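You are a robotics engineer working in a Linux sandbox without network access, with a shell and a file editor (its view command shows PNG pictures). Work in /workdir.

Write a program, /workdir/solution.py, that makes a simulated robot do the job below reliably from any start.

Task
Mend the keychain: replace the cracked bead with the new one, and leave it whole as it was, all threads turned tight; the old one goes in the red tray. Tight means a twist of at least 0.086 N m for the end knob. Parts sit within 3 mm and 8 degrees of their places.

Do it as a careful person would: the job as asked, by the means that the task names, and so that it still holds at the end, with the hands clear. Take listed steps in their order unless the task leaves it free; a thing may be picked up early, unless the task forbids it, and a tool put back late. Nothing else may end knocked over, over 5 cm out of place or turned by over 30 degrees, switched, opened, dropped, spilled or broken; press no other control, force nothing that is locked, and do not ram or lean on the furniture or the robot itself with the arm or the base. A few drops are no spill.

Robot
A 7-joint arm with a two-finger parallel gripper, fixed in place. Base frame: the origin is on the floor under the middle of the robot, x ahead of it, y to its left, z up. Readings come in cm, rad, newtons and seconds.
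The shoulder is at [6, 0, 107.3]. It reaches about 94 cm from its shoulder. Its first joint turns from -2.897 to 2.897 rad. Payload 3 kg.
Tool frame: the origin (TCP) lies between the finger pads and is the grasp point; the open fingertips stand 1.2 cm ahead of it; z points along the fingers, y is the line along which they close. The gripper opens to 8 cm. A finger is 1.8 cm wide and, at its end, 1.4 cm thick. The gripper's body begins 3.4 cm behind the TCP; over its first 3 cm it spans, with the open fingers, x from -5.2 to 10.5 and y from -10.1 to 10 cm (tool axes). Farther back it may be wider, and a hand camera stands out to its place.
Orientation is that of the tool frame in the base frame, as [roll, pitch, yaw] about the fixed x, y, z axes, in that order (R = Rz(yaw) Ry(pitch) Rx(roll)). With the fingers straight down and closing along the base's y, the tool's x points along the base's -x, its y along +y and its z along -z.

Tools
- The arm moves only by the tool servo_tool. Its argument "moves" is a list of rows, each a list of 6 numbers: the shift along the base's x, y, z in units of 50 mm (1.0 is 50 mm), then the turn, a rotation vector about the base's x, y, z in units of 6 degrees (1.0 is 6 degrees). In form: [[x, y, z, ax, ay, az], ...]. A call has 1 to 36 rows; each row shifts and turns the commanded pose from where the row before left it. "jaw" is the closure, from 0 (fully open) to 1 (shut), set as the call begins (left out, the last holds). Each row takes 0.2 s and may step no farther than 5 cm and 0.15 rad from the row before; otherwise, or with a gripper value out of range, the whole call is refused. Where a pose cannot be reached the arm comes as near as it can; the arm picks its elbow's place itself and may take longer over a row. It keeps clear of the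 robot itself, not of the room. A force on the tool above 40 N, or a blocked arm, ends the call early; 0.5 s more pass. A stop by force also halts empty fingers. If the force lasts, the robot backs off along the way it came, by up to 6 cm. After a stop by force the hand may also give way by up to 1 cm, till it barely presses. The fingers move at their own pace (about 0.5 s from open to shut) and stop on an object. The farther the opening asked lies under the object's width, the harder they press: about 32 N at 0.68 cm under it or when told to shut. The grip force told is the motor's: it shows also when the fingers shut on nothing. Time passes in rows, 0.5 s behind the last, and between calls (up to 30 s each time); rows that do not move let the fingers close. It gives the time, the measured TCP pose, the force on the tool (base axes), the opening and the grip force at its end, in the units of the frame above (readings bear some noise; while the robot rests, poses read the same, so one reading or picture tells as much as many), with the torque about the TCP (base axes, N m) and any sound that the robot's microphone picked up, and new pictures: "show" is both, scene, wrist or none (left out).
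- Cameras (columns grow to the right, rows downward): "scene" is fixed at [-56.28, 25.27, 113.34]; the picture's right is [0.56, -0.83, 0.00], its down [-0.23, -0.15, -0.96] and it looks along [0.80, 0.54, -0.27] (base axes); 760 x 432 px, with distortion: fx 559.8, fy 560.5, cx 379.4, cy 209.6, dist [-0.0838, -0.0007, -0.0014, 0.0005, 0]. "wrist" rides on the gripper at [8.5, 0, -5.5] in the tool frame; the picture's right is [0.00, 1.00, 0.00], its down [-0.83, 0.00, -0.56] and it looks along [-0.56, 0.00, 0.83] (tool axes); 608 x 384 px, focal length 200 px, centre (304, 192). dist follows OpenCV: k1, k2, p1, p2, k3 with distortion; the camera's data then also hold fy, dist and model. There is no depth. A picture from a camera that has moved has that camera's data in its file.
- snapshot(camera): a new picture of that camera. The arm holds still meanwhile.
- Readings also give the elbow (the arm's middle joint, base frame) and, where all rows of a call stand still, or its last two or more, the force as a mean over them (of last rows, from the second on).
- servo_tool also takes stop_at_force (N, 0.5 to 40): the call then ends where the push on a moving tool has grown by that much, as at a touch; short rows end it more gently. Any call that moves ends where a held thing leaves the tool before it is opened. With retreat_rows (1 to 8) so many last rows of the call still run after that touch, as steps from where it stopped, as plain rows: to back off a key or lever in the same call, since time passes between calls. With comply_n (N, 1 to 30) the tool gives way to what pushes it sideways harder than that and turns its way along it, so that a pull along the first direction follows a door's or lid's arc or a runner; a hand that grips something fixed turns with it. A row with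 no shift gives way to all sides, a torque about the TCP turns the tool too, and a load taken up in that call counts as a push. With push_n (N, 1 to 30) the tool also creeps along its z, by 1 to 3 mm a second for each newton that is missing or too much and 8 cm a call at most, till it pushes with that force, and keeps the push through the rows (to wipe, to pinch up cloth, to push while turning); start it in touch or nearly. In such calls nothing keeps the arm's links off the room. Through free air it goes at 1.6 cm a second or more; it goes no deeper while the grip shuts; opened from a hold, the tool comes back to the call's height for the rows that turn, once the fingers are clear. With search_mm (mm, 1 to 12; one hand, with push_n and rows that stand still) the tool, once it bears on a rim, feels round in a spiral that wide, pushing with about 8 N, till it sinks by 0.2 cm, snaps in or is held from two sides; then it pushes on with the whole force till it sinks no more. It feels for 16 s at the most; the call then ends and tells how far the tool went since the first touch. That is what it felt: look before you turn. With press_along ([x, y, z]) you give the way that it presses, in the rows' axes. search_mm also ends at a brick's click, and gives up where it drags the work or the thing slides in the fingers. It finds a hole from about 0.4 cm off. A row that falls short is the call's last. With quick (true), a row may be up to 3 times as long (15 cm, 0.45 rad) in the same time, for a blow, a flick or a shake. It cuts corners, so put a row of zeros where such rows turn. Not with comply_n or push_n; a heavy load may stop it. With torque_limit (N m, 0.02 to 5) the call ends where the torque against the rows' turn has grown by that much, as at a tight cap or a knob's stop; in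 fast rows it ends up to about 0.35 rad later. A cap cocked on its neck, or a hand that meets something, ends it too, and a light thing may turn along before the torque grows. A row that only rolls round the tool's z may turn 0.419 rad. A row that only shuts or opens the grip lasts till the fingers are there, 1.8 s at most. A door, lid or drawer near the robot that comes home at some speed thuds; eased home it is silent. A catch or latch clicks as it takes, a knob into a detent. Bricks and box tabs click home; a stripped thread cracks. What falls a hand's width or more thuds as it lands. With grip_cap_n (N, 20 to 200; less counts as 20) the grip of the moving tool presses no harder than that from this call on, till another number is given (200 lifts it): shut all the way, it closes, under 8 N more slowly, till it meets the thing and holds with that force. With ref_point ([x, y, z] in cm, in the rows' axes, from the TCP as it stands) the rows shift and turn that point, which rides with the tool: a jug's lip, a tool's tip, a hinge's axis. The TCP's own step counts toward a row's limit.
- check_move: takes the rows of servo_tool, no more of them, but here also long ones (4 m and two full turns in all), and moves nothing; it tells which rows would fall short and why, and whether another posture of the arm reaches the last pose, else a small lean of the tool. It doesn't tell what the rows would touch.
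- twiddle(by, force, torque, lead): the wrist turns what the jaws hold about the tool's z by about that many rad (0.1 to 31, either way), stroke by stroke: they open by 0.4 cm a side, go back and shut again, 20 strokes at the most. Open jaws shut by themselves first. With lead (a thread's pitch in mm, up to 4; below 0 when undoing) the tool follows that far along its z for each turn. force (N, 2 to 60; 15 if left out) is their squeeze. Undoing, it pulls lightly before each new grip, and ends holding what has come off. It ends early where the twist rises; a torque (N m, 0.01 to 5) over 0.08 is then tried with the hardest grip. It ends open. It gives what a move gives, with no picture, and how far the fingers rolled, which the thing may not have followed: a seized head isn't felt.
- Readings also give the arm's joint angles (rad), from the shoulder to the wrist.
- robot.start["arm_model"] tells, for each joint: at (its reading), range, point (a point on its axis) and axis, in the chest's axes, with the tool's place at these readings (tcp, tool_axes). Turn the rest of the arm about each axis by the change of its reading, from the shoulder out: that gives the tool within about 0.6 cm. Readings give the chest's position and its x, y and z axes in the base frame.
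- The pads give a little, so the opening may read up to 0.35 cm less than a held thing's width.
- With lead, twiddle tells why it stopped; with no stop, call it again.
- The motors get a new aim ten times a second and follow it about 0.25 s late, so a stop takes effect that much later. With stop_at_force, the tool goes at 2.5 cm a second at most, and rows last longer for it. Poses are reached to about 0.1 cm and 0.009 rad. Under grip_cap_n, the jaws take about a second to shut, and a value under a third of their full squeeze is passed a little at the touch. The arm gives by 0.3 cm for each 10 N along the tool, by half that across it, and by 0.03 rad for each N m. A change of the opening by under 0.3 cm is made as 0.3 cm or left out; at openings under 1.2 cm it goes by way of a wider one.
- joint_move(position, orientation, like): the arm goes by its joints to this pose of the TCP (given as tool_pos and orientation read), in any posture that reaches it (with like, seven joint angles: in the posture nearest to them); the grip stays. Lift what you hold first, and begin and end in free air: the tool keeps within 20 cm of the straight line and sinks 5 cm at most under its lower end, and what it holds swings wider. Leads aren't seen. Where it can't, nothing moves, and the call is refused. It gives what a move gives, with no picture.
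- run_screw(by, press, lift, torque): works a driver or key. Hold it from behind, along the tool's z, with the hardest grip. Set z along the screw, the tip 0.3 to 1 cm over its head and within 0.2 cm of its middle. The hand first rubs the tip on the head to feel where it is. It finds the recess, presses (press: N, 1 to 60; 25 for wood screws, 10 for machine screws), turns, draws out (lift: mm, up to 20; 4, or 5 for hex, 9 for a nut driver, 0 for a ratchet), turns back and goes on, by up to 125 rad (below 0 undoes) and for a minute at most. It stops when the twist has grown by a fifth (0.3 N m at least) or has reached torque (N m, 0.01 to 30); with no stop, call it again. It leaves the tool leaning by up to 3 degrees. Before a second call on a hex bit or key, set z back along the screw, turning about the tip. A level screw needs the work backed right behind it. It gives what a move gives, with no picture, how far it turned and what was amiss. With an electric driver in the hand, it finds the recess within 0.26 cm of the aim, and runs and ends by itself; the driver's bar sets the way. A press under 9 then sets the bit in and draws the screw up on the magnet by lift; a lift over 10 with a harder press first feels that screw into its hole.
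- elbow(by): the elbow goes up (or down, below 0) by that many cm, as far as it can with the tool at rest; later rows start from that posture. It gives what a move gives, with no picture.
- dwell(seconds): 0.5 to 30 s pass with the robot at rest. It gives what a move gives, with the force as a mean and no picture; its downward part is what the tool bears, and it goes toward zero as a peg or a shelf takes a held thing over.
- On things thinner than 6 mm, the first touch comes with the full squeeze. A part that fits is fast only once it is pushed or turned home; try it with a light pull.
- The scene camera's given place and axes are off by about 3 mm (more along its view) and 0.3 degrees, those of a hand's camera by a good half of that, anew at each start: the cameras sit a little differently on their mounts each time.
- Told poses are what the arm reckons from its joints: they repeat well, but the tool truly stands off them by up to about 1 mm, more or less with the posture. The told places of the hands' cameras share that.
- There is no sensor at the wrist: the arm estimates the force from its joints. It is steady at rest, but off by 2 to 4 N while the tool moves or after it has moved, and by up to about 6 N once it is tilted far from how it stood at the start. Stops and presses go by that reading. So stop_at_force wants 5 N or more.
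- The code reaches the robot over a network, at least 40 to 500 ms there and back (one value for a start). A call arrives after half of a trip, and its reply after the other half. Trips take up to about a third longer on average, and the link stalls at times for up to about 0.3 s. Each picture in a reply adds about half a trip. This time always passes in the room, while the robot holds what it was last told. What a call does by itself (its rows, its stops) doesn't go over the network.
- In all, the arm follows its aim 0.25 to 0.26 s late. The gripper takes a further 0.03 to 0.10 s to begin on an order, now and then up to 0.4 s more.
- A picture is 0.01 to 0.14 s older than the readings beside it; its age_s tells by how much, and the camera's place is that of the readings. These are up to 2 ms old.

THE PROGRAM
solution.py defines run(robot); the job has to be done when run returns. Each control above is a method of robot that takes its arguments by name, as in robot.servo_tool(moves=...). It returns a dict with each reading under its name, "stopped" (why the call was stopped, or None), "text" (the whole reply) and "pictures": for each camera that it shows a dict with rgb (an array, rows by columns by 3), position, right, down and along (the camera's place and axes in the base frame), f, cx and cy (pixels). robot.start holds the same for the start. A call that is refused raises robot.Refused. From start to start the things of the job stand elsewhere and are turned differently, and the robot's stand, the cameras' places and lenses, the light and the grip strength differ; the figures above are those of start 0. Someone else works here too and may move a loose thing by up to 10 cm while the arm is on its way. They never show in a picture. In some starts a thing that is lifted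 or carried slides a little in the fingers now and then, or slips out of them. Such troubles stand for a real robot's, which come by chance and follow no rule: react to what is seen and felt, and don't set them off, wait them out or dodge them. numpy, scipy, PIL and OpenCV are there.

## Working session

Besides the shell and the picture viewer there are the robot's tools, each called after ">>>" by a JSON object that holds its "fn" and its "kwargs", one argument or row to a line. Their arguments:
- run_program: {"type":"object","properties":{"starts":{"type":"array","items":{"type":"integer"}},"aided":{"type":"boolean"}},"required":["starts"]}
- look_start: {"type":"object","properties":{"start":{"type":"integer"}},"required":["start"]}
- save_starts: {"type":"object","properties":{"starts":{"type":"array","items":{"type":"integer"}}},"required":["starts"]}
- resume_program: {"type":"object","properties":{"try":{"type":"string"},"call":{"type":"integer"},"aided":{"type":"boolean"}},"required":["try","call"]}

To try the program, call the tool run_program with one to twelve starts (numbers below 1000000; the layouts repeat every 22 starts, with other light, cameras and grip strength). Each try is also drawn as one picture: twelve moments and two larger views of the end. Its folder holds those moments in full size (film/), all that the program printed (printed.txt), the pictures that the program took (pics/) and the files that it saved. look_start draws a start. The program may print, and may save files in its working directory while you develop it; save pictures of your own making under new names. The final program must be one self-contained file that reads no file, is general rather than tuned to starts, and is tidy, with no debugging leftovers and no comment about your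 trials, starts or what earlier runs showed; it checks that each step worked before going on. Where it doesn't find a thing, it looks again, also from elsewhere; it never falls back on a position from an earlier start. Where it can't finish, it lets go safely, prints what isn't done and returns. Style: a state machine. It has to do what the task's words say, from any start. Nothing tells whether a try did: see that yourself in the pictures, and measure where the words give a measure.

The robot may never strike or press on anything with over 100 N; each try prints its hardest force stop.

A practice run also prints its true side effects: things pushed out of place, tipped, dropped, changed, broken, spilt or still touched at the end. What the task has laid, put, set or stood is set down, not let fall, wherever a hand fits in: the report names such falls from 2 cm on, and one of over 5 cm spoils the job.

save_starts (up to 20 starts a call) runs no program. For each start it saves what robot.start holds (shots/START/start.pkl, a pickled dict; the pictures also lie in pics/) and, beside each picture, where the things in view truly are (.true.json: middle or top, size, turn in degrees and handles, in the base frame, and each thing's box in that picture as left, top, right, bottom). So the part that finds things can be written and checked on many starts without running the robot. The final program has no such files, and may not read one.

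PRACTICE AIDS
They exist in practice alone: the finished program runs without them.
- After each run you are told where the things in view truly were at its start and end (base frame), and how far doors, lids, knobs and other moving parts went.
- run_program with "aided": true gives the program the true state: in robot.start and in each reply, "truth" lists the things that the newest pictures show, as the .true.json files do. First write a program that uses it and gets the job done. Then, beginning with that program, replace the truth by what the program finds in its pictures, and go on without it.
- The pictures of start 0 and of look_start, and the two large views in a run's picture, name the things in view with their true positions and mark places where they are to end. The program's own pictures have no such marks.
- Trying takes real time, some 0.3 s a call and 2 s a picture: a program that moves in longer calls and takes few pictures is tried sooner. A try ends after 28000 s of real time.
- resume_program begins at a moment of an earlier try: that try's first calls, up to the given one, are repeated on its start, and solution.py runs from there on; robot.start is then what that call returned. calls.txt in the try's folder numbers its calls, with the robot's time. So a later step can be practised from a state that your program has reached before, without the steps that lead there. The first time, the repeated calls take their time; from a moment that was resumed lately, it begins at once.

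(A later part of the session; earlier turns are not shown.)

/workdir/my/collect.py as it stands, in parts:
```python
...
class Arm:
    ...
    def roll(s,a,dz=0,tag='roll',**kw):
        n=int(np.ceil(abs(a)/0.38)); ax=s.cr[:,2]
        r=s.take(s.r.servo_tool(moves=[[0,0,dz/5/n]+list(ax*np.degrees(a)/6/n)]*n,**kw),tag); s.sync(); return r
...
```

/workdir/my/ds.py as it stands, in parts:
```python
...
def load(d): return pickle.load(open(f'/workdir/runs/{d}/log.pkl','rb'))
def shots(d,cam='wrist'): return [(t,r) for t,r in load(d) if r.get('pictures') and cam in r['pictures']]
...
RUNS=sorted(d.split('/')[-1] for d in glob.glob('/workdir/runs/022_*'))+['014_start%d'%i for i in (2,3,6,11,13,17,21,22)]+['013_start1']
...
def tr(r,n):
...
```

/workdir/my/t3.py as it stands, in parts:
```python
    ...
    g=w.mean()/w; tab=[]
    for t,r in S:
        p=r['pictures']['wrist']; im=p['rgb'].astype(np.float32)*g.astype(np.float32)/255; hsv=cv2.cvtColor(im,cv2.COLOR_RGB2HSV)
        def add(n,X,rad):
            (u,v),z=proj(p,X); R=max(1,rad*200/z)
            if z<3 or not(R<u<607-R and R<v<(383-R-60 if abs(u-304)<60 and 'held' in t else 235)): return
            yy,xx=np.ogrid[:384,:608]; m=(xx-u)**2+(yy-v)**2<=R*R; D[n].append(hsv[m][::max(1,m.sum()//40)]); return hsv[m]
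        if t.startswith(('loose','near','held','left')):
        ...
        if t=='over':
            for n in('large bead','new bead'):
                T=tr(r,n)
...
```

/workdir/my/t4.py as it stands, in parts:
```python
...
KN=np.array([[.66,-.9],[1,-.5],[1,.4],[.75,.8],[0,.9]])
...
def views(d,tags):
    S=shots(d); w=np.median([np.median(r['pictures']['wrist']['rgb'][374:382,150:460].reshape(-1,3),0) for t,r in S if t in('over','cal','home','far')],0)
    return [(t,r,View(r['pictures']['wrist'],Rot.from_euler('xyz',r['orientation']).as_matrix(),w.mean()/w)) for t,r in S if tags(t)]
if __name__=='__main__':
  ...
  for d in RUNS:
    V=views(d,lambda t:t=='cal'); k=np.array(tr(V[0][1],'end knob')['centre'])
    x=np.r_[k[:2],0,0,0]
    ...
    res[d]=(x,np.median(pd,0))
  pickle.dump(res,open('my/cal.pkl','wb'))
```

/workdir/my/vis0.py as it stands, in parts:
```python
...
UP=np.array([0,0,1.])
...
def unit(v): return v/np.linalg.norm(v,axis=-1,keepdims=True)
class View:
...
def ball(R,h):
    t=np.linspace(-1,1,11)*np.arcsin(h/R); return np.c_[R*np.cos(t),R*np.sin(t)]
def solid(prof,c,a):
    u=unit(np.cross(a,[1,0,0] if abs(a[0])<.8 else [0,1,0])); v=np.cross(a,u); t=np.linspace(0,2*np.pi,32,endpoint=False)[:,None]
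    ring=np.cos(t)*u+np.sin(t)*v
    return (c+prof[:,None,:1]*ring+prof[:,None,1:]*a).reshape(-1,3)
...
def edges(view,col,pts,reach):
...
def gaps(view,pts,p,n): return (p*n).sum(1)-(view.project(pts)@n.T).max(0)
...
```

```bash
cd /workdir; cat > my/t5.py <<'E'
import sys; sys.path.insert(0,'my')
from t4 import *
cal=pickle.load(open('my/cal.pkl','rb'))
# pad centroid as a 3D point in the tool frame
CA=np.array([[0,1,0],[-.8290,0,-.5592],[-.5592,0,.8290]])
def padproj(P,delta):
    q=(np.array([[P[0],-P[1],P[2]],[P[0],P[1],P[2]]])-np.array([8.5,0,-5.5])-delta)@CA.T
    return (np.array([303.5,191.5])+199.8*q[:,:2]/q[:,2:]).ravel()
o=least_squares(lambda P:np.concatenate([padproj(P,x[2:])-pd[[0,1,3,4]] for x,pd in cal.values()]),[0,4.4,.3]); print('pad',o.x,o.fun.reshape(-1,4).std(0))
D={}
for d,(x,pd) in cal.items():
    D[d]=least_squares(lambda dl:padproj(o.x,dl)-pd[[0,1,3,4]],np.zeros(3)).x
e=np.array([D[d]-cal[d][0][2:] for d in cal]); print(e.T,e.std(0))
print('mean delta',np.mean(list(D.values()),0))
pickle.dump(D,open('my/delta.pkl','wb'))
from collections import defaultdict
H=defaultdict(list)
PR={'end knob':('gold',KN),'pink':('pink',ball(1,.85)),'new bead':('teal',ball(1.25,1.1))}
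for d in RUNS:
    V=views(d,lambda t:t.startswith(('loose','near','pregrip ','left')))
    for n,(col,pr) in PR.items():
      for grp in (('loose',),('near','pregrip')):
        W=[(tr(r,n),v) for t,r,v in V if t.split(' ')[0] in grp and t.endswith(n) and tr(r,n) and tr(r,n)['centre'][2]<77 and tr(r,n)['tilt'] in(0,180)]
        if len(W)<2: continue
        c=np.array(W[0][0]['centre']); a=UP*(1 if W[0][0]['tilt']==0 else -1)
        for T,v in W: v.eye=v.eye0+v.rot@D[d]
        c0=c.copy(); c[2]={'end knob':74.9,'pink':74.85}.get(n,c[2])
        for reach in(5,3,2):
            E=[edges(v,col,solid(pr,c,a),reach) for T,v in W]
            c[:2]=least_squares(lambda q:np.concatenate([gaps(v,solid(pr,np.r_[q,c[2]],a),*e) for (T,v),e in zip(W,E)]),c[:2],loss='cauchy',f_scale=.4).x
        for (T,v),(p,nn) in zip(W,E):
            l=np.c_[nn*v.f,-((p-v.c)*nn).sum(1)]@v.axes; l=unit(l)
            h=(v.eye-c)@l.T
            H[n].append(np.c_[np.degrees(np.arcsin(l@a)),h,(solid(pr,c*0,a)@l.T).max(0)])
for n,L in H.items():
    A=np.concatenate(L); print(n)
    for b in range(-70,70,10):
        m=(A[:,0]>=b)&(A[:,0]<b+10)
        if m.sum()>5: print('  ',b+5,m.sum(),'h %.3f model %.3f diff %.3f sd %.3f'%(np.median(A[m,1]),np.median(A[m,2]),np.median(A[m,1]-A[m,2]),1.48*np.median(abs(A[m,1]-A[m,2]-np.median(A[m,1]-A[m,2])))))
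E
python3 my/t5.py; python3 -c "
import pickle,numpy as np
from scipy.spatial.transform import Rotation as R
s=pickle.load(open('/workdir/shots/3/start.pkl','rb')); p=s['pictures']['wrist']; Q=R.from_euler('xyz',s['orientation']).as_matrix()
print(np.array([p['right'],p['down'],p['along']])@Q, Q.T@(p['position']-s['tool_pos']))
print({pickle.load(open(f'/workdir/shots/{i}/start.pkl','rb'))['pictures']['wrist']['f'] for i in range(40)})"
```

```text
pad [-0.08  4.58  0.21] [0.84 1.06 0.72 1.15]
[[ 0.01  0.05  0.07 -0.01 -0.01  0.01 -0.07 -0.05  0.02 -0.08 -0.   -0.01  0.02 -0.04  0.04 -0.    0.03  0.01  0.01]
 [-0.   -0.02 -0.02  0.01  0.02 -0.   -0.    0.02  0.02 -0.01 -0.    0.01  0.01 -0.02 -0.02 -0.   -0.04 -0.    0.02]
 [ 0.02  0.   -0.08  0.   -0.04  0.09  0.06  0.12 -0.02  0.1   0.04 -0.06 -0.03  0.02 -0.06 -0.17 -0.04  0.05 -0.01]] [0.04 0.02 0.07]
mean delta [-0.   -0.01 -0.1 ]
new bead
   -45 159 h 1.247 model 1.244 diff 0.002 sd 0.018
   -35 287 h 1.243 model 1.244 diff -0.000 sd 0.023
   -25 154 h 1.250 model 1.244 diff 0.006 sd 0.029
   -15 334 h 1.251 model 1.242 diff 0.009 sd 0.039
   -5 300 h 1.273 model 1.242 diff 0.031 sd 0.042
   5 233 h 1.287 model 1.242 diff 0.045 sd 0.043
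   15 231 h 1.287 model 1.243 diff 0.045 sd 0.053
   25 160 h 1.282 model 1.245 diff 0.038 sd 0.041
   35 214 h 1.321 model 1.243 diff 0.078 sd 0.044
   45 85 h 1.371 model 1.243 diff 0.129 sd 0.036
   65 9 h 1.404 model 1.249 diff 0.155 sd 0.012
end knob
   -45 139 h 1.080 model 1.092 diff -0.010 sd 0.041
   -35 164 h 1.111 model 1.103 diff 0.009 sd 0.018
   -25 103 h 1.108 model 1.113 diff -0.004 sd 0.021
   -15 121 h 1.058 model 1.093 diff -0.027 sd 0.044
   -5 209 h 0.986 model 1.000 diff -0.022 sd 0.025
   5 197 h 0.983 model 1.000 diff -0.024 sd 0.063
   15 72 h 0.999 model 1.066 diff -0.062 sd 0.036
   25 121 h 1.015 model 1.072 diff -0.054 sd 0.048
   35 221 h 1.045 model 1.060 diff -0.017 sd 0.026
   45 98 h 1.091 model 1.093 diff -0.002 sd 0.016
   55 54 h 1.110 model 1.077 diff 0.030 sd 0.022
   65 22 h 1.086 model 1.063 diff 0.022 sd 0.020
pink
   -55 8 h 1.107 model 0.997 diff 0.109 sd 0.006
   -45 82 h 0.997 model 0.997 diff 0.001 sd 0.017
   -35 88 h 1.023 model 0.996 diff 0.028 sd 0.034
   -25 84 h 1.007 model 0.995 diff 0.012 sd 0.020
   -15 120 h 1.004 model 0.993 diff 0.011 sd 0.030
   -5 94 h 1.014 model 0.994 diff 0.023 sd 0.026
   5 88 h 1.015 model 0.994 diff 0.022 sd 0.027
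   15 99 h 1.021 model 0.994 diff 0.028 sd 0.026
   25 85 h 1.022 model 0.995 diff 0.028 sd 0.031
   35 47 h 1.019 model 0.996 diff 0.022 sd 0.026
   45 104 h 1.062 model 0.996 diff 0.066 sd 0.034
   55 52 h 1.113 model 0.997 diff 0.115 sd 0.012
   65 15 h 1.109 model 0.998 diff 0.111 sd 0.013
[[-5.89064039e-04  1.00000434e+00  1.79149129e-03]
 [-8.26776632e-01  4.45990819e-04 -5.62356704e-01]
 [-5.62362555e-01 -1.78474155e-03  8.26775853e-01]] [ 8.59109117  0.01055901 -5.49282633]
{199.8}
```

```bash
cd /workdir; cat > my/t6.py <<'E'
import sys; sys.path.insert(0,'my')
from t4 import *
from scipy.sparse import lil_matrix
cal=pickle.load(open('my/cal.pkl','rb'))
def barrel(R,h,rho):
    z=np.linspace(-1,1,9); return np.c_[R*np.sqrt(1-(1-rho**2)*z*z),h*z]
def profs(g):
    return {'pink':barrel(g[3],.85,g[4]),'teal':barrel(g[5],1.1,g[6]),'gold':np.array([[g[7],-.9],[g[8],g[9]],[g[8],g[10]],[g[11],g[12]],[0,.9]])}
g=np.array([-.08,4.58,.3,1,.6,1.25,.6,.66,1,-.5,.4,.75,.8])
def delta(v,pd,P,tcp):
    rays=unit(np.c_[(pd[[0,1,3,4]].reshape(2,2)-v.c)/v.f,[1,1]]@v.axes@v.rot); pts=np.array([[P[0],-P[1],P[2]],P])
    M=np.eye(3)-rays[:,:,None]*rays[:,None]
    return np.linalg.solve(M.sum(0),np.einsum('ijk,ik->j',M,pts))-v.rot.T@(v.eye0-tcp)
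items=[];loc=[];runs=[]
for d in RUNS:
    V=views(d,lambda t:t=='cal' or t.startswith(('loose','near','pregrip '))); ri=len(runs)
    C=[(r,v) for t,r,v in V if t=='cal']
    runs.append((C[1][1],cal[d][1],np.array(C[1][0]['tool_pos']),[v for t,r,v in V]))
    loc.append(cal[d][0][:2])
    for r,v in C:
        for col,z in(('gold',87.8),('pink',86.05),('teal',84.1)): items.append((ri,len(loc)-1,v,col,z,1))
    for n,col in {'end knob':'gold','pink':'pink','new bead':'teal'}.items():
      for grp in (('loose',),('near','pregrip')):
        W=[(tr(r,n),v) for t,r,v in V if t.split(' ')[0] in grp and t.endswith(n) and tr(r,n) and tr(r,n)['centre'][2]<77 and tr(r,n)['tilt'] in(0,180)]
        if len(W)<2 or np.ptp([w[0]['centre'] for w in W],axis=0).max()>.11: continue
        c=W[0][0]['centre']; loc.append(np.array(c[:2]))
        z={'end knob':74.9,'pink':74.85}.get(n,c[2])
        for T,v in W: items.append((ri,len(loc)-1,v,col,z,1 if T['tilt']==0 else -1))
nr=len(runs); x=np.r_[g,np.zeros(nr),np.concatenate(loc)]
def model(x):
    pr=profs(x); 
    for v,pd,tcp,vs in runs:
        dl=delta(v,pd,x[:3],tcp)
        for w in vs: w.eye=w.eye0+w.rot@dl
    return [solid(pr[col],np.array([*x[13+nr+2*li:15+nr+2*li],z+x[13+ri]]),UP*s) for ri,li,v,col,z,s in items]
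for reach in(5,2,2):
    E=[edges(it[2],it[3],p,reach) for it,p in zip(items,model(x))]
    f=lambda x:np.concatenate([gaps(it[2],p,*e) for it,p,e in zip(items,model(x),E)]+[x[13:13+nr]/.06])
    S=lil_matrix((len(f(x)),len(x)),dtype=int); o=0
    for it,e in zip(items,E):
        n=len(e[0]); S[o:o+n,:13]=1; S[o:o+n,13+it[0]]=1; S[o:o+n,13+nr+2*it[1]:15+nr+2*it[1]]=1; o+=n
    for i in range(nr): S[o+i,13+i]=1
    r=least_squares(f,x,loss='soft_l1',f_scale=.3,jac_sparsity=S,x_scale=.1,max_nfev=25); x=r.x
    print(np.round(x[:13],3).tolist(),np.median(abs(r.fun)))
print('dz',x[13:13+nr]); D=np.array([delta(v,pd,x[:3],tcp) for v,pd,tcp,vs in runs]); print('mean delta',D.mean(0),D.std(0))
print('xy err',(x[13+nr:]-np.concatenate(loc)).std())
for col in('gold','pink','teal'):
    a=np.concatenate([gaps(it[2],p,*e) for it,p,e in zip(items,model(x),E) if it[3]==col]); print(col,len(a),np.percentile(a,[5,25,50,75,95]))
E
time python3 my/t6.py
```

```text
[0.191, 4.408, 0.04, 1.014, 0.608, 1.273, 0.627, 0.647, 0.956, -0.605, 0.243, 0.714, 0.765] 0.46606874002560517
[0.188, 4.408, 0.042, 1.016, 0.61, 1.28, 0.627, 0.659, 0.963, -0.604, 0.27, 0.722, 0.756] 0.4457926976624833
[0.19, 4.407, 0.04, 1.017, 0.61, 1.281, 0.627, 0.662, 0.964, -0.601, 0.213, 0.741, 0.739] 0.4430809637053983
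dz [-0.02 -0.02 -0.08 -0.04  0.14  0.01  0.08 -0.02  0.15 -0.03  0.12  0.12 -0.02  0.   -0.01  0.27 -0.01 -0.05  0.09]
mean delta [-0.03 -0.02 -0.02] [0.16 0.11 0.19]
xy err 0.07755348879310928
gold 4219 [-1.24 -0.44 -0.01  0.39  1.25]
pink 2468 [-1.15 -0.39  0.01  0.45  1.23]
teal 4035 [-1.36 -0.53 -0.05  0.45  1.27]
real	0m24.434s
user	0m27.985s
sys	0m1.802s
```

```bash
cd /workdir; cat > my/t7.py <<'E'
import sys; sys.path.insert(0,'my')
from t4 import *
cal=pickle.load(open('my/cal.pkl','rb'))
def barrel(R,h,rho):
    z=np.linspace(-1,1,9); return np.c_[R*np.sqrt(1-(1-rho**2)*z*z),h*z]
def profs(g):
    return {'pink':barrel(g[0],.85,g[1]),'teal':barrel(g[2],1.1,g[3]),'gold':np.array([[g[4],-.9],[g[5],g[6]],[g[5],g[7]],[g[8],g[9]],[0,.9]])}
g=np.array([1.017, 0.61, 1.28, 0.627, 0.662, 0.964, -0.601, 0.3, 0.741, 0.78])
def delta(v,pd,P,tcp):
    rays=unit(np.c_[(pd[[0,1,3,4]].reshape(2,2)-v.c)/v.f,[1,1]]@v.axes@v.rot); pts=np.array([[P[0],-P[1],P[2]],P])
    M=np.eye(3)-rays[:,:,None]*rays[:,None]
    return np.linalg.solve(M.sum(0),np.einsum('ijk,ik->j',M,pts))-v.rot.T@(v.eye0-tcp)
R=[]
for d in RUNS:
    V=views(d,lambda t:t=='cal'); R.append([d,[v for t,r,v in V],cal[d][0].copy(),np.array(V[1][1]['tool_pos']),None,np.array(tr(V[0][1],'end knob')['centre'])])
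ST=(('gold',87.8),('pink',86.05),('teal',84.1))
def model(run,x,g):
    for v in run[1]: v.eye=v.eye0+v.rot@x[2:5]
    pr=profs(g); return [solid(pr[c],np.array([x[0],x[1],z]),UP) for c,z in ST]
def res(run,x,g):
    P=model(run,x,g); return np.concatenate([gaps(v,p,*e) for v,Ev in zip(run[1],run[4]) for p,e in zip(P,Ev)])
for it in range(8):
    for run in R:
        P=model(run,run[2],g); run[4]=[[edges(v,s[0],p,2) for s,p in zip(ST,P)] for v in run[1]]
        run[2]=least_squares(lambda x:res(run,x,g),run[2],loss='soft_l1',f_scale=.3).x
    o=least_squares(lambda g:np.concatenate([res(run,run[2],g) for run in R]),g,loss='soft_l1',f_scale=.3,max_nfev=6); g=o.x
    print(g.round(3).tolist(),np.median(abs(o.fun)))
f=lambda P:np.concatenate([delta(run[1][1],cal[run[0]][1],P,run[3])-run[2][2:] for run in R])
o=least_squares(f,[.1,4.5,.1]); print(o.x); e=o.fun.reshape(-1,3); print(e.T,e.std(0)); print(np.array([run[2][2:] for run in R]).mean(0))
print(np.array([run[2][:2]-run[5][:2] for run in R]).T)
E
time python3 my/t7.py
```

```text
[1.016, 0.675, 1.274, 0.584, 0.6, 0.965, -0.585, 0.31, 0.76, 0.757] 0.2399361326651217
[1.016, 0.676, 1.271, 0.598, -0.345, 0.966, -0.584, 0.32, 0.742, 0.773] 0.24247838169344504
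[1.016, 0.677, 1.273, 0.588, -0.189, 0.965, -0.586, 0.319, 0.753, 0.761] 0.24468858995244602
[1.016, 0.678, 1.272, 0.594, -0.493, 0.965, -0.587, 0.327, 0.739, 0.774] 0.2434769011973117
[1.016, 0.678, 1.273, 0.588, -0.726, 0.965, -0.588, 0.319, 0.751, 0.761] 0.2433291873071255
[1.016, 0.68, 1.271, 0.598, -0.729, 0.965, -0.584, 0.325, 0.743, 0.768] 0.24187337488470462
[1.016, 0.68, 1.273, 0.589, -0.731, 0.965, -0.583, 0.316, 0.751, 0.759] 0.24351201835706604
[1.016, 0.68, 1.271, 0.599, -0.73, 0.965, -0.585, 0.323, 0.74, 0.769] 0.24302076254537042
[ 0.7   4.15 -0.32]
[[ 0.01  0.11  0.14  0.04 -0.06 -0.04 -0.08 -0.05 -0.12 -0.04 -0.12 -0.    0.08  0.05  0.1  -0.08  0.11  0.04 -0.08]
 [ 0.09 -0.09 -0.01  0.07 -0.04 -0.07 -0.11  0.1  -0.01 -0.02 -0.03 -0.02  0.05  0.04 -0.04 -0.02 -0.04  0.11  0.  ]
 [ 0.03 -0.01 -0.04  0.02 -0.04  0.05  0.05  0.12  0.01  0.09  0.03 -0.08 -0.01  0.01 -0.05 -0.16 -0.07  0.04 -0.  ]] [0.08 0.06 0.06]
[ 0.01 -0.01 -0.05]
[[ 0.15 -0.12 -0.03  0.01  0.03 -0.01 -0.06  0.17  0.04  0.02  0.02  0.    0.14  0.18  0.04  0.   -0.03  0.11 -0.06]
 [-0.04  0.11  0.12  0.08 -0.04 -0.08  0.07 -0.11 -0.11  0.07 -0.11  0.04 -0.01  0.11  0.07 -0.01  0.09  0.   -0.08]]
real	0m7.555s
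user	0m9.831s
sys	0m0.476s
```

```bash
cd /workdir; cat > my/t8.py <<'E'
import sys; sys.path.insert(0,'my')
from t4 import *
for d in RUNS[:12]:
    M=[];A=[]
    for t,r in shots(d):
        p=r['pictures']['wrist']; Q=Rot.from_euler('xyz',r['orientation']).as_matrix()
        M.append(Q.T@(p['position']-r['tool_pos'])); ax=np.array([p['right'],p['down'],p['along']])@Q
        A.append(np.degrees(Rot.from_matrix(ax.T@np.array([[0,1,0],[-.8290,0,-.5592],[-.5592,0,.8290]])).as_rotvec()))
    print(d,np.mean(M,0),np.std(M,0).round(3).tolist(),np.mean(A,0),np.std(A,0))
E
python3 my/t8.py
```

```text
022_start15 [ 8.5  -0.03 -5.51] [0.036, 0.052, 0.019] [ 0.   -0.21 -0.01] [0.03 0.04 0.03]
022_start18 [ 8.49  0.04 -5.51] [0.05, 0.049, 0.017] [-0.   -0.22 -0.02] [0.04 0.04 0.04]
022_start19 [ 8.46  0.01 -5.51] [0.07, 0.052, 0.015] [-0.02 -0.23 -0.02] [0.05 0.04 0.04]
022_start29 [ 8.48 -0.01 -5.51] [0.065, 0.054, 0.016] [-0.   -0.2   0.07] [0.04 0.04 0.03]
022_start30 [ 8.54  0.03 -5.51] [0.055, 0.058, 0.014] [ 0.07 -0.24 -0.05] [0.11 0.08 0.04]
022_start32 [ 8.52  0.03 -5.5 ] [0.033, 0.044, 0.016] [ 0.04 -0.21 -0.02] [0.07 0.06 0.04]
022_start33 [ 8.52  0.03 -5.5 ] [0.051, 0.061, 0.016] [-0.02 -0.21 -0.01] [0.05 0.05 0.03]
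022_start35 [ 8.48 -0.03 -5.51] [0.047, 0.057, 0.014] [ 0.01 -0.19 -0.13] [0.04 0.04 0.04]
022_start36 [ 8.55 -0.01 -5.51] [0.069, 0.046, 0.018] [-0.02 -0.18 -0.  ] [0.06 0.07 0.03]
022_start7 [ 8.48  0.02 -5.51] [0.06, 0.038, 0.014] [ 0.   -0.21 -0.02] [0.04 0.03 0.03]
014_start2 [ 8.56 -0.01 -5.51] [0.06, 0.053, 0.015] [ 0.01 -0.18 -0.03] [0.04 0.05 0.04]
014_start3 [ 8.52  0.03 -5.5 ] [0.033, 0.039, 0.016] [-0.01 -0.18 -0.03] [0.05 0.05 0.04]
```

```bash
cd /workdir; cat > my/t8.py <<'E'
import sys; sys.path.insert(0,'my')
from t4 import *
for d in RUNS[:10]:
    M=[]
    for t,r in shots(d):
        p=r['pictures']['wrist']; Q=Rot.from_euler('xyz',r['orientation']).as_matrix()
        M.append(p['position']-r['tool_pos']-Q@[8.5,0,-5.5])
        if d==RUNS[3] and len(M)<30 and t!='pull': print('   ',t,M[-1],r['tool_pos'],r['chest position'],p['age_s'])
    print(d,np.mean(M,0),np.std(M,0).round(3).tolist())
E
python3 my/t8.py
```

```text
022_start15 [0.07 0.   0.01] [0.017, 0.015, 0.019]
022_start18 [-0.    0.08  0.01] [0.016, 0.018, 0.017]
022_start19 [0.   0.09 0.01] [0.018, 0.019, 0.015]
    start [0.03 0.06 0.03] [36.8, 31.65, 102.68] [-0.01, 0.01, 107.29] 0.028
    home [ 0.03  0.04 -0.  ] [23.36, 44.79, 111.95] [-0.01, 0.01, 107.29] 0.022
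    over [ 0.03  0.07 -0.02] [-13.86, 67.64, 106.04] [-0.01, -0.0, 107.29] 0.039
    over [0.03 0.1  0.02] [18.05, 69.45, 106.05] [-0.02, 0.01, 107.29] 0.045
    over [0.05 0.09 0.03] [2.19, 68.53, 106.03] [0.0, 0.01, 107.29] 0.027
    cal [ 0.04  0.08 -0.  ] [2.05, 71.53, 91.32] [-0.01, 0.01, 107.29] 0.043
    cal [0.04 0.08 0.02] [2.06, 71.56, 91.35] [-0.01, 0.01, 107.29] 0.025
    cal [ 0.02  0.09 -0.02] [1.98, 71.55, 91.28] [-0.01, 0.01, 107.29] 0.031
    pregrip [ 0.03  0.07 -0.  ] [1.96, 71.51, 88.09] [-0.01, 0.01, 107.29] 0.038
    held knob [0.05 0.09 0.01] [1.94, 71.51, 91.29] [-0.01, 0.01, 107.29] 0.023
    carry end knob [ 0.02  0.11 -0.01] [5.96, 61.43, 91.5] [-0.01, 0.01, 107.29] 0.025
    find end knob [0.04 0.06 0.01] [5.92, 61.42, 95.02] [0.0, 0.01, 107.29] 0.051
    findhigh end knob [ 0.03  0.07 -0.01] [5.92, 61.4, 104.0] [-0.01, 0.01, 107.29] 0.032
    loose end knob [0.02 0.1  0.03] [7.55, 57.36, 79.91] [-0.01, 0.01, 107.29] 0.033
    loose end knob [0.05 0.08 0.04] [7.51, 57.37, 79.89] [-0.01, 0.01, 107.29] 0.033
    loose end knob [0.07 0.07 0.01] [7.54, 57.47, 79.93] [-0.01, 0.01, 107.29] 0.022
    pre pink [0.04 0.08 0.02] [2.02, 71.44, 91.34] [-0.01, 0.01, 107.29] 0.023
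    pregrip pink [0.04 0.05 0.02] [2.02, 71.6, 86.39] [-0.01, 0.01, 107.29] 0.045
    grip pink [0.04 0.05 0.01] [2.02, 71.6, 86.39] [-0.01, 0.01, 107.29] 0.026
    held pink [0.03 0.07 0.  ] [2.07, 71.53, 91.51] [-0.01, 0.01, 107.29] 0.041
    carry pink [ 0.04  0.04 -0.  ] [-1.98, 61.57, 91.53] [-0.02, -0.0, 107.29] 0.039
022_start29 [0.04 0.07 0.01] [0.014, 0.018, 0.015]
022_start30 [-0.08 -0.05  0.  ] [0.018, 0.016, 0.015]
022_start32 [-0.06 -0.    0.  ] [0.016, 0.015, 0.016]
022_start33 [-0.08  0.02  0.  ] [0.017, 0.018, 0.016]
022_start35 [ 0.08 -0.02  0.01] [0.017, 0.016, 0.014]
022_start36 [-0.01 -0.1   0.01] [0.018, 0.015, 0.018]
022_start7 [-0.03  0.06  0.01] [0.017, 0.015, 0.014]
```

```bash
cd /workdir; python3 - <<'E'
s=open('my/t4.py').read()
s=s.replace("return [(t,r,View(r['pictures']['wrist'],Rot.from_euler('xyz',r['orientation']).as_matrix(),w.mean()/w)) for t,r in S if tags(t)]",
"""out=[]
    for t,r in S:
        if tags(t):
            Q=Rot.from_euler('xyz',r['orientation']).as_matrix(); p=dict(r['pictures']['wrist']); p['position']=r['tool_pos']+Q@[8.5,0,-5.5]
            out.append((t,r,View(p,Q,w.mean()/w)))
    return out""")
open('my/t4.py','w').write(s)
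E
python3 my/t4.py >/dev/null; python3 my/t6.py; python3 my/t7.py | tail -12
```

```text
[-0.102, 4.559, 0.285, 1.013, 0.608, 1.268, 0.626, 0.639, 0.955, -0.606, 0.235, 0.706, 0.772] 0.34428792125649466
[-0.164, 4.592, 0.325, 1.015, 0.611, 1.274, 0.625, 0.648, 0.961, -0.603, 0.264, 0.712, 0.767] 0.32631329334104464
[-0.166, 4.592, 0.327, 1.015, 0.611, 1.274, 0.624, 0.645, 0.961, -0.603, 0.23, 0.727, 0.753] 0.32677458785781255
dz [-0.05 -0.   -0.    0.02  0.04 -0.08 -0.01 -0.03  0.01  0.01 -0.04  0.09  0.03  0.01  0.03  0.13 -0.01 -0.09 -0.01]
mean delta [-0.05 -0.01  0.03] [0.14 0.1  0.2 ]
xy err 0.06307328056110165
gold 4221 [-0.87 -0.32 -0.01  0.27  0.86]
pink 2479 [-0.78 -0.28  0.02  0.28  0.74]
teal 4050 [-1.05 -0.42 -0.05  0.34  1.08]
[1.016, 0.68, 1.272, 0.596, 0.717, 0.965, -0.587, 0.328, 0.739, 0.774] 0.2531719480218868
[1.016, 0.682, 1.273, 0.587, 0.717, 0.965, -0.588, 0.32, 0.75, 0.762] 0.25329733732871773
[1.016, 0.682, 1.271, 0.599, 0.059, 0.965, -0.589, 0.328, 0.739, 0.773] 0.25269250506556773
[1.016, 0.682, 1.273, 0.59, 0.671, 0.965, -0.59, 0.317, 0.749, 0.761] 0.2513661046910727
[1.015, 0.683, 1.271, 0.598, -0.28, 0.964, -0.59, 0.326, 0.739, 0.77] 0.2530065855833641
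[ 0.48  4.28 -0.15]
[[ 0.04  0.05  0.04 -0.04  0.02 -0.   -0.03 -0.06 -0.02 -0.12 -0.    0.   -0.01 -0.02  0.03  0.03  0.05  0.03  0.01]
 [-0.02 -0.01 -0.03  0.03  0.05  0.01 -0.02  0.02 -0.01 -0.   -0.01  0.    0.01 -0.01 -0.01 -0.03  0.02  0.02  0.03]
 [-0.02 -0.03 -0.04  0.01 -0.04  0.06  0.05  0.11  0.02  0.11  0.05 -0.08 -0.01  0.03 -0.06 -0.16 -0.06  0.05 -0.02]] [0.04 0.02 0.07]
[ 0.01 -0.01 -0.06]
[[ 0.08 -0.1  -0.03 -0.02  0.12  0.07  0.02  0.09  0.05  0.05  0.05  0.05  0.05  0.1   0.02 -0.01  0.    0.03 -0.03]
 [-0.06  0.02  0.01 -0.01  0.02 -0.08  0.06 -0.1  -0.02  0.01 -0.01  0.04 -0.05  0.05 -0.02  0.08  0.01 -0.02  0.  ]]
```

```bash
cd /workdir; cat > my/src/a_vision.py <<'E'
"""Replace the cracked bead of a keychain that stands upright in its holder.

The knob is unscrewed, the knob and the pink bead are put aside, the cracked bead goes into the red
tray, and the new bead, the pink bead and the knob go back on. Everything is found with the wrist
camera. Lengths are in cm and angles in rad, in the base frame unless said otherwise.
"""
from dataclasses import dataclass
from typing import NamedTuple

import cv2
import numpy as np
from scipy import ndimage
from scipy.optimize import least_squares
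from scipy.spatial.transform import Rotation

UP = np.array([0.0, 0.0, 1.0])

# The robot. Points of the hand are in the tool frame.
SHOULDER = np.array([6.0, 0.0, 107.3])
WRIST_BACK, WRIST_ASIDE, WRIST_REACH = 20.7, 8.8, 70.6
TURN_RANGE = (-1.8, 3.2)                     # heading of the hand less the azimuth of the arm
PITCH_RANGE = (-0.48, 0.76)                  # beyond these the hand meets the surface it works on
CAMERA_MOUNT = np.array([8.5, 0.0, -5.5])
OPEN_PADS = np.array([[-0.166, -4.592, 0.327], [-0.166, 4.592, 0.327]])

# Colours as (lowest hue, highest hue, least saturation, most saturation).
COLOURS = {
    "pink": (312, 348, 0.35, 1.0),
    "teal": (165, 195, 0.45, 1.0),
    "gold": (30, 75, 0.38, 1.0),
    "brass": (39, 75, 0.38, 1.0),
    "purple": (252, 290, 0.35, 1.0),
    "red": (349, 368, 0.65, 1.0),
    "wood": (24, 39, 0.45, 0.85),
    "board": (235, 300, 0.06, 0.3),
    "chip": (0, 60, 0.08, 0.4),
}


class Trouble(Exception):
    """A step did not work; the state machine looks again and repeats it."""


def unit(v):
    return v / np.linalg.norm(v, axis=-1, keepdims=True)


def level_distance(a, b):
    return np.linalg.norm((a - b)[..., :2], axis=-1)


def at_height(point, z):
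    return np.array([point[0], point[1], z])


def direction(angle):
    return np.array([np.cos(angle), np.sin(angle), 0.0])


def azimuth(point):
    """The direction of a point from the shoulder; the cut lies behind the robot's right side."""
    return (np.arctan2(point[1] - SHOULDER[1], point[0] - SHOULDER[0]) + 2) % (2 * np.pi) - 2


def cross_axes(axis):
    u = unit(np.cross(axis, [1.0, 0.0, 0.0] if abs(axis[0]) < 0.8 else [0.0, 1.0, 0.0]))
    return np.array([u, np.cross(axis, u)])


def ring(axis, count):
    t = np.linspace(0, 2 * np.pi, count, endpoint=False)
    return np.c_[np.cos(t), np.sin(t)] @ cross_axes(axis)


# ---------------------------------------------------------------------------------------------
# The parts
# ---------------------------------------------------------------------------------------------

@dataclass
class Part:
    """A convex solid of revolution, with the pose in which it was last seen."""
    name: str
    colour: str
    profile: np.ndarray          # (radius, height) of its rings
    seat: float                  # height of its middle over the table when it is on the bar
    centre: np.ndarray = None
    axis: np.ndarray = None

    @property
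    def radius(self):
        return self.profile[:, 0].max()

    @property
    def half_height(self):
        return self.profile[:, 1].max()

    def surface(self, centre, axis):
        rings = self.profile[:, None, :1] * ring(axis, 32) + self.profile[:, None, 1:] * axis
        return centre + rings.reshape(-1, 3)

    def extent(self, cosine):
        """How far it reaches from its middle in directions with this cosine to its axis."""
        cosine = np.clip(cosine, -1, 1)[..., None]
        return (self.profile[:, 0] * np.sqrt(1 - cosine ** 2) + self.profile[:, 1] * cosine).max(-1)


def barrel(radius, half_height):
    z = np.linspace(-1, 1, 9)
    return np.c_[radius * np.sqrt(1 - 0.62 * z * z), half_height * z]


SMALL_BEAD = barrel(1.015, 0.85)
LARGE_BEAD = barrel(1.274, 1.1)
KNOB = np.array([[0.65, -0.9], [0.96, -0.6], [0.96, 0.25], [0.72, 0.76], [0.0, 0.9]])
ROD_END = np.array([[0.2, -0.5], [0.2, -0.12], [0.12, 0.0]])
ROD_TOP = 13.5


# ---------------------------------------------------------------------------------------------
# Pictures
# ---------------------------------------------------------------------------------------------

class View:
    """A white-balanced wrist picture with the place of its camera."""

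    def __init__(self, picture, tool, rotation, mount, gains):
        self.rgb = (picture["rgb"] * gains / 255).astype(np.float32)
        self.hsv = cv2.cvtColor(self.rgb, cv2.COLOR_RGB2HSV)
        self.axes = np.array([picture["right"], picture["down"], picture["along"]])
        self.tool, self.rotation = tool, rotation
        self.eye = tool + rotation @ mount
        self.focal = picture["f"]
        self.middle = np.array([picture["cx"], picture["cy"]]) - 0.5
        self.masks = {}

    def project(self, points):
        local = (points - self.eye) @ self.axes.T
        return self.middle + self.focal * local[..., :2] / np.maximum(local[..., 2:], 1e-3)

    def rays(self, pixels):
        flat = (pixels - self.middle) / self.focal
        return unit(flat @ self.axes[:2] + self.axes[2])

    def on_level(self, pixels, z):
        rays = self.rays(pixels)
        return self.eye + rays * (z - self.eye[2]) / np.minimum(rays[..., 2:], -1e-3)

    def select(self, low, high, least, most):
        hue, saturation, value = np.moveaxis(self.hsv, -1, 0)
        inside = ((hue - low) % 360 < high - low) & (saturation > least) & (saturation <= most)
        return (inside & (value > 0.1)).astype(np.float32)

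    def mask(self, colour):
        if colour not in self.masks:
            self.masks[colour] = self.select(*COLOURS[colour])
        return self.masks[colour]

    def read(self, image, points):
        """The values of an image where these points of the room appear (0 outside it)."""
        return sample(image, self.project(points))

    def blobs(self, colour):
        """The middles and areas, in pixels, of the patches of a colour."""
        mask = cv2.morphologyEx(self.mask(colour), cv2.MORPH_CLOSE, np.ones((3, 3)))
        _, _, stats, middles = cv2.connectedComponentsWithStats(mask.astype(np.uint8))
        return [(m, area) for m, area in zip(middles[1:], stats[1:, 4]) if area >= 5]


def sample(image, pixels):
    grid = np.clip(pixels, -9, 9999).astype(np.float32).reshape(len(pixels), -1, 2)
    values = cv2.remap(image, grid, None, cv2.INTER_LINEAR)
    return values.reshape(pixels.shape[:-1] + image.shape[2:])


def body_grey(rgb):
    """The colour of the gripper's grey body, which fills the foot of every wrist picture."""
    return np.median(rgb[-10:-2, 150:-150].reshape(-1, 3), axis=0)


def camera_mount(view):
    """Where the camera truly sits on the hand, from the two black pads of the open fingers."""
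    value, rays = view.hsv[..., 2], []
    for pad in OPEN_PADS:
        left, top = (view.project(view.tool + view.rotation @ pad) - 43).astype(int)
        window = value[top:top + 86, left:left + 86]
        dark = np.percentile(window, 8)
        mask = (window < dark + 0.28 * (body_grey(view.rgb).max() - dark)).astype(np.uint8)
        mask = cv2.morphologyEx(mask, cv2.MORPH_OPEN, np.ones((5, 5)))
        count, _, stats, middles = cv2.connectedComponentsWithStats(mask)
        if count < 2 or not 1000 < stats[1:, 4].max() < 2000:
            return None
        rays.append(view.rays(middles[1 + stats[1:, 4].argmax()] + (left, top)) @ view.rotation)
    across = np.array([np.eye(3) - np.outer(ray, ray) for ray in rays])
    return np.linalg.solve(across.sum(0), np.einsum("ijk,ik->j", across, OPEN_PADS))


OUTLINE_POINTS = 48


def outline(view, points):
    """Evenly spread pixels on the outline of a convex body, and their outward normals."""
    hull = cv2.convexHull(view.project(points).astype(np.float32))[:, 0].astype(float)
    sides = np.roll(hull, -1, axis=0) - hull
    run = np.r_[0, np.cumsum(np.linalg.norm(sides, axis=1))]
    along = (np.arange(OUTLINE_POINTS) + 0.5) / OUTLINE_POINTS * run[-1]
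    side = np.searchsorted(run, along) - 1
    tangents = unit(sides[side])
    return hull[side] + tangents * (along - run[side])[:, None], tangents[:, ::-1] * (1, -1)


def tangent_planes(view, part, centre, axis, reach):
    """Planes through the camera that touch the part, from its edges within reach pixels of a pose.

    Each row holds a plane's outward normal, its offset and the pixels per cm at the part.
    """
    pixels, normals = outline(view, part.surface(centre, axis))

    def across(image, steps):
        return sample(image, pixels[:, None] + steps[:, None] * normals[:, None])

    steps = np.arange(-reach, reach + 0.1, 0.5)
    fall = sum(weight * (across(view.mask(part.colour), steps - d)
                         - across(view.mask(part.colour), steps + d))
               for d, weight in ((0.25, 0.3), (1, 1), (2, 1)))
    best = np.argmax(fall - 0.03 * np.abs(steps), axis=1)
    found = fall[np.arange(len(best)), best] > 1.5
    pixels = pixels + steps[best, None] * normals
    for _ in range(2):           # to a fraction of a pixel: where the two colours mix evenly
        chroma = across(view.rgb, np.linspace(-2.5, 2.5, 11))
        chroma -= chroma.mean(-1, keepdims=True)
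        chroma -= chroma[:, -2:].mean(1, keepdims=True)
        inner = chroma[:, :2].mean(1)
        contrast = (inner ** 2).sum(1) + 1e-9
        share = np.clip(np.einsum("ijk,ik->ij", chroma, inner) / contrast[:, None], 0, 1)
        pixels = pixels + (share.sum(1) / 2 - 2.75)[:, None] * normals
    found &= contrast > 0.06 ** 2
    planes = unit(np.c_[normals * view.focal, ((view.middle - pixels) * normals).sum(1)] @ view.axes)
    scale = view.focal / np.linalg.norm(centre - view.eye)
    return np.c_[planes, planes @ view.eye, np.full(len(planes), scale)][found]


def misfit(planes, part, centre, axis):
    """By how many pixels each edge lies outside the part in this pose."""
    normals = planes[:, :3]
    return (planes[:, 3] - normals @ centre - part.extent(normals @ axis)) * planes[:, 4]


class Sighting(NamedTuple):
    centre: np.ndarray
    axis: np.ndarray
    score: float                 # share of the outline that the pictures bear out


def fit_part(views, part, centre, axis=UP, spread=(1, 1, 1), frame=np.eye(3), reach=6):
    """Fit a part's outline in the views. Its middle is known to spread along the frame's axes."""
    known = centre
    for reach in (reach, (reach + 2) / 2, 2):
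        planes = np.vstack([tangent_planes(v, part, centre, axis, reach) for v in views])

        def residuals(c):
            errors = misfit(planes, part, c, axis)
            softened = np.sign(errors) * np.sqrt(np.log1p((4 * errors / reach) ** 2)) * reach / 4
            return np.r_[softened, (c - known) @ frame / spread]

        centre = least_squares(residuals, centre, x_scale=0.1).x
    hits = np.sum(np.abs(misfit(planes, part, centre, axis)) < 1)
    return Sighting(centre, axis, hits / (OUTLINE_POINTS * len(views)))


def hole_contrast(views, part, centre, end):
    """How much darker than its rim the middle of an end face is; None if no view shows the face."""
    face = centre + part.half_height * end
    contrasts, weights = [], []
    for view in views:
        facing = unit(view.eye - face) @ end
        if facing > 0.3:
            hole = view.read(view.hsv[..., 2], face + 0.1 * ring(end, 8)).mean()
            rim = view.read(view.hsv[..., 2], face + 0.45 * ring(end, 12))
            contrasts.append(1 - hole / max(np.percentile(rim, 35), 0.05))
            weights.append(facing ** 2)
    return np.average(contrasts, weights=weights) if weights else None


def fit_loose_part(views, part, centre):
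    """Find a part that may lie any way up, from its outlines and its hole."""
    k = np.arange(600) + 0.5
    height, turn = 1 - k / 300, k * np.pi * (3 - np.sqrt(5))
    axes = np.c_[np.sqrt(1 - height ** 2) * np.cos(turn), np.sqrt(1 - height ** 2) * np.sin(turn), height]
    seen = fit_part(views, part, centre)
    for _ in range(2):
        planes = np.vstack([tangent_planes(v, part, seen.centre, seen.axis, 3) for v in views])
        if len(planes) < 20:
            break
        slopes = planes[:, :3] * planes[:, 4:]
        costs = []
        for axis in axes:
            errors = misfit(planes, part, seen.centre, axis)
            weights = 1 / np.hypot(1, errors)
            errors -= slopes @ np.linalg.lstsq(slopes * weights[:, None], errors * weights, rcond=None)[0]
            holes = [hole_contrast(views, part, seen.centre, end * axis) for end in (-1, 1)]
            signs = (1, -1) if part.colour == "gold" else (1, 1)
            evidence = sum(s * (h - HOLE_CONTRAST) for s, h in zip(signs, holes) if h is not None)
            costs.append(np.log1p((errors / 0.5) ** 2).mean() - HOLE_WEIGHT * evidence)
        seen = fit_part(views, part, seen.centre, axes[np.argmin(costs)], reach=3)
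    return seen


HOLE_CONTRAST, HOLE_WEIGHT = 0.2, 0.3


def chipped_share(views, part, centre):
    """The share of a bead's face that shows the pale colour of chipped spots."""
    shares = []
    for view in views:
        disc = np.vstack([r * ring(unit(centre - view.eye), 40) for r in np.linspace(0.3, 0.8, 6)])
        shares.append(view.read(view.mask("chip"), centre + part.radius * disc).mean())
    return np.mean(shares)
E
cat > my/ev.py <<'E'
import sys; sys.path[:0]=['my','my/src']
from ds import *
from a_vision import *
np.set_printoptions(precision=2,suppress=True,linewidth=190)
def mk(r,mount,gains): return View(r['pictures']['wrist'],np.array(r['tool_pos']),Rotation.from_euler('xyz',r['orientation']).as_matrix(),mount,gains)
def views(d,sel):
    S=shots(d); C=[r for t,r in S if t in('home','far','over')]
    w=np.median([body_grey(r['pictures']['wrist']['rgb']) for r in C],0); g=w.mean()/w
    M=[camera_mount(mk(r,CAMERA_MOUNT,g)) for r in C]; m=np.median([x for x in M if x is not None],0)
    return [(t,r,mk(r,m,g)) for t,r in S if sel(t)]
P={'end knob':Part('knob','gold',KNOB,13.8),'pink':Part('pink','pink',SMALL_BEAD,12.05),'new bead':Part('new','teal',LARGE_BEAD,10.1),'cracked bead':Part('old','teal',LARGE_BEAD,10.1),'purple':Part('purple','purple',SMALL_BEAD,5.55)}
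E
cat > my/t9.py <<'E'
from ev import *
import time
rng=np.random.default_rng(0)
for d in RUNS[:10]:
    V=views(d,lambda t:t.startswith('loose'))
    for n in('end knob','pink','new bead'):
        W=[(tr(r,n),v) for t,r,v in V if t.endswith(n) and tr(r,n)]
        if not W: continue
        T=W[1][0]; c=np.array(T['centre']); vs=[v for _,v in W]; t0=time.time()
        s=fit_loose_part(vs,P[n],c+rng.normal(0,.12,3)); s2=fit_loose_part(vs[::2],P[n],c+rng.normal(0,.12,3))
        tl=lambda s:np.degrees(np.arccos(s.axis[2]))
        print(d[9:],n.ljust(9),'moved %.1f'%np.ptp([w[0]['centre'] for w in W],axis=0).max(),'d %.0f'%np.linalg.norm(vs[1].eye-c),s.centre-c,'tilt',T['tilt'],'%.0f %.0f'%(tl(s),tl(s2)),'az %.0f %.0f'%tuple(np.degrees(np.arctan2(q.axis[1],q.axis[0])) for q in(s,s2)),'score %.2f'%s.score,[None if h is None else round(float(h),2) for h in(hole_contrast(vs,P[n],s.centre,e*s.axis) for e in(-1,1))],'%.1fs'%(time.time()-t0))
E
python3 my/t9.py
```

```text
15 end knob  moved 0.0 d 22 [ 0.   -0.17  0.16] tilt 124 17 10 az -81 -101 score 0.94 [None, -0.58] 1.7s
15 new bead  moved 0.0 d 14 [ 0.07 -0.11 -0.02] tilt 180 6 6 az -154 -154 score 0.98 [None, 0.66] 1.6s
18 end knob  moved 0.0 d 13 [ 0.04 -0.08 -0.  ] tilt 180 177 177 az -4 -4 score 0.75 [0.46, None] 1.6s
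18 new bead  moved 0.0 d 13 [ 0.01 -0.04  0.01] tilt 0 12 177 az 174 -4 score 0.93 [None, 0.5] 1.6s
19 end knob  moved 0.0 d 14 [0.01 0.03 0.  ] tilt 180 177 177 az -4 -4 score 0.83 [0.65, None] 1.6s
19 pink      moved 0.0 d 14 [ 0.   -0.04  0.02] tilt 121 120 120 az -110 -110 score 0.97 [None, None] 1.6s
19 new bead  moved 0.0 d 14 [ 0.02  0.04 -0.09] tilt 90 95 88 az 171 -14 score 0.91 [0.65, -0.07] 1.5s
29 end knob  moved 0.0 d 13 [ 0.01  0.03 -0.06] tilt 180 173 177 az 81 -4 score 0.85 [0.48, None] 1.6s
29 pink      moved 0.0 d 13 [ 0.   -0.03  0.02] tilt 59 57 57 az -35 -35 score 0.99 [None, 0.5] 1.6s
29 new bead  moved 0.0 d 28 [-0.26 -0.15 -0.33] tilt 0 177 177 az -4 -4 score 0.78 [0.79, None] 1.6s
30 end knob  moved 0.0 d 13 [ 0.07  0.08 -0.06] tilt 90 84 40 az 63 -26 score 0.95 [0.58, None] 1.7s
30 pink      moved 0.0 d 12 [0.08 0.02 0.09] tilt 90 88 88 az 124 124 score 0.98 [None, None] 1.7s
32 end knob  moved 0.0 d 13 [-0.03 -0.05 -0.06] tilt 0 3 3 az 69 69 score 1.00 [None, -0.02] 1.6s
32 new bead  moved 0.0 d 22 [ 0.04 -0.12 -0.04] tilt 90 85 166 az -54 -24 score 0.94 [None, 0.5] 1.7s
33 pink      moved 0.0 d 22 [-0.02  0.06  0.14] tilt 0 3 177 az 69 -4 score 0.87 [None, 0.67] 1.7s
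33 new bead  moved 0.0 d 21 [-0.04  0.03  0.06] tilt 0 6 177 az -154 -4 score 0.84 [None, 0.61] 1.7s
35 end knob  moved 0.0 d 14 [ 0.07 -0.07 -0.08] tilt 90 89 62 az 91 -165 score 0.97 [0.62, None] 1.7s
35 pink      moved 0.0 d 22 [ 0.08 -0.09 -0.  ] tilt 121 58 58 az 155 155 score 0.99 [None, 0.37] 1.7s
35 new bead  moved 0.0 d 22 [ 0.07 -0.09 -0.01] tilt 0 177 177 az -4 -4 score 0.87 [0.66, None] 1.6s
36 new bead  moved 0.0 d 22 [ 0.03 -0.1   0.09] tilt 0 173 173 az 81 81 score 0.99 [0.62, None] 1.6s
7 end knob  moved 0.0 d 22 [ 0.01 -0.07  0.15] tilt 0 17 26 az -81 -126 score 0.75 [None, -0.38] 1.7s
7 new bead  moved 0.0 d 22 [-0.05  0.06  0.  ] tilt 90 162 162 az 93 93 score 0.83 [-0.12, None] 1.6s
```

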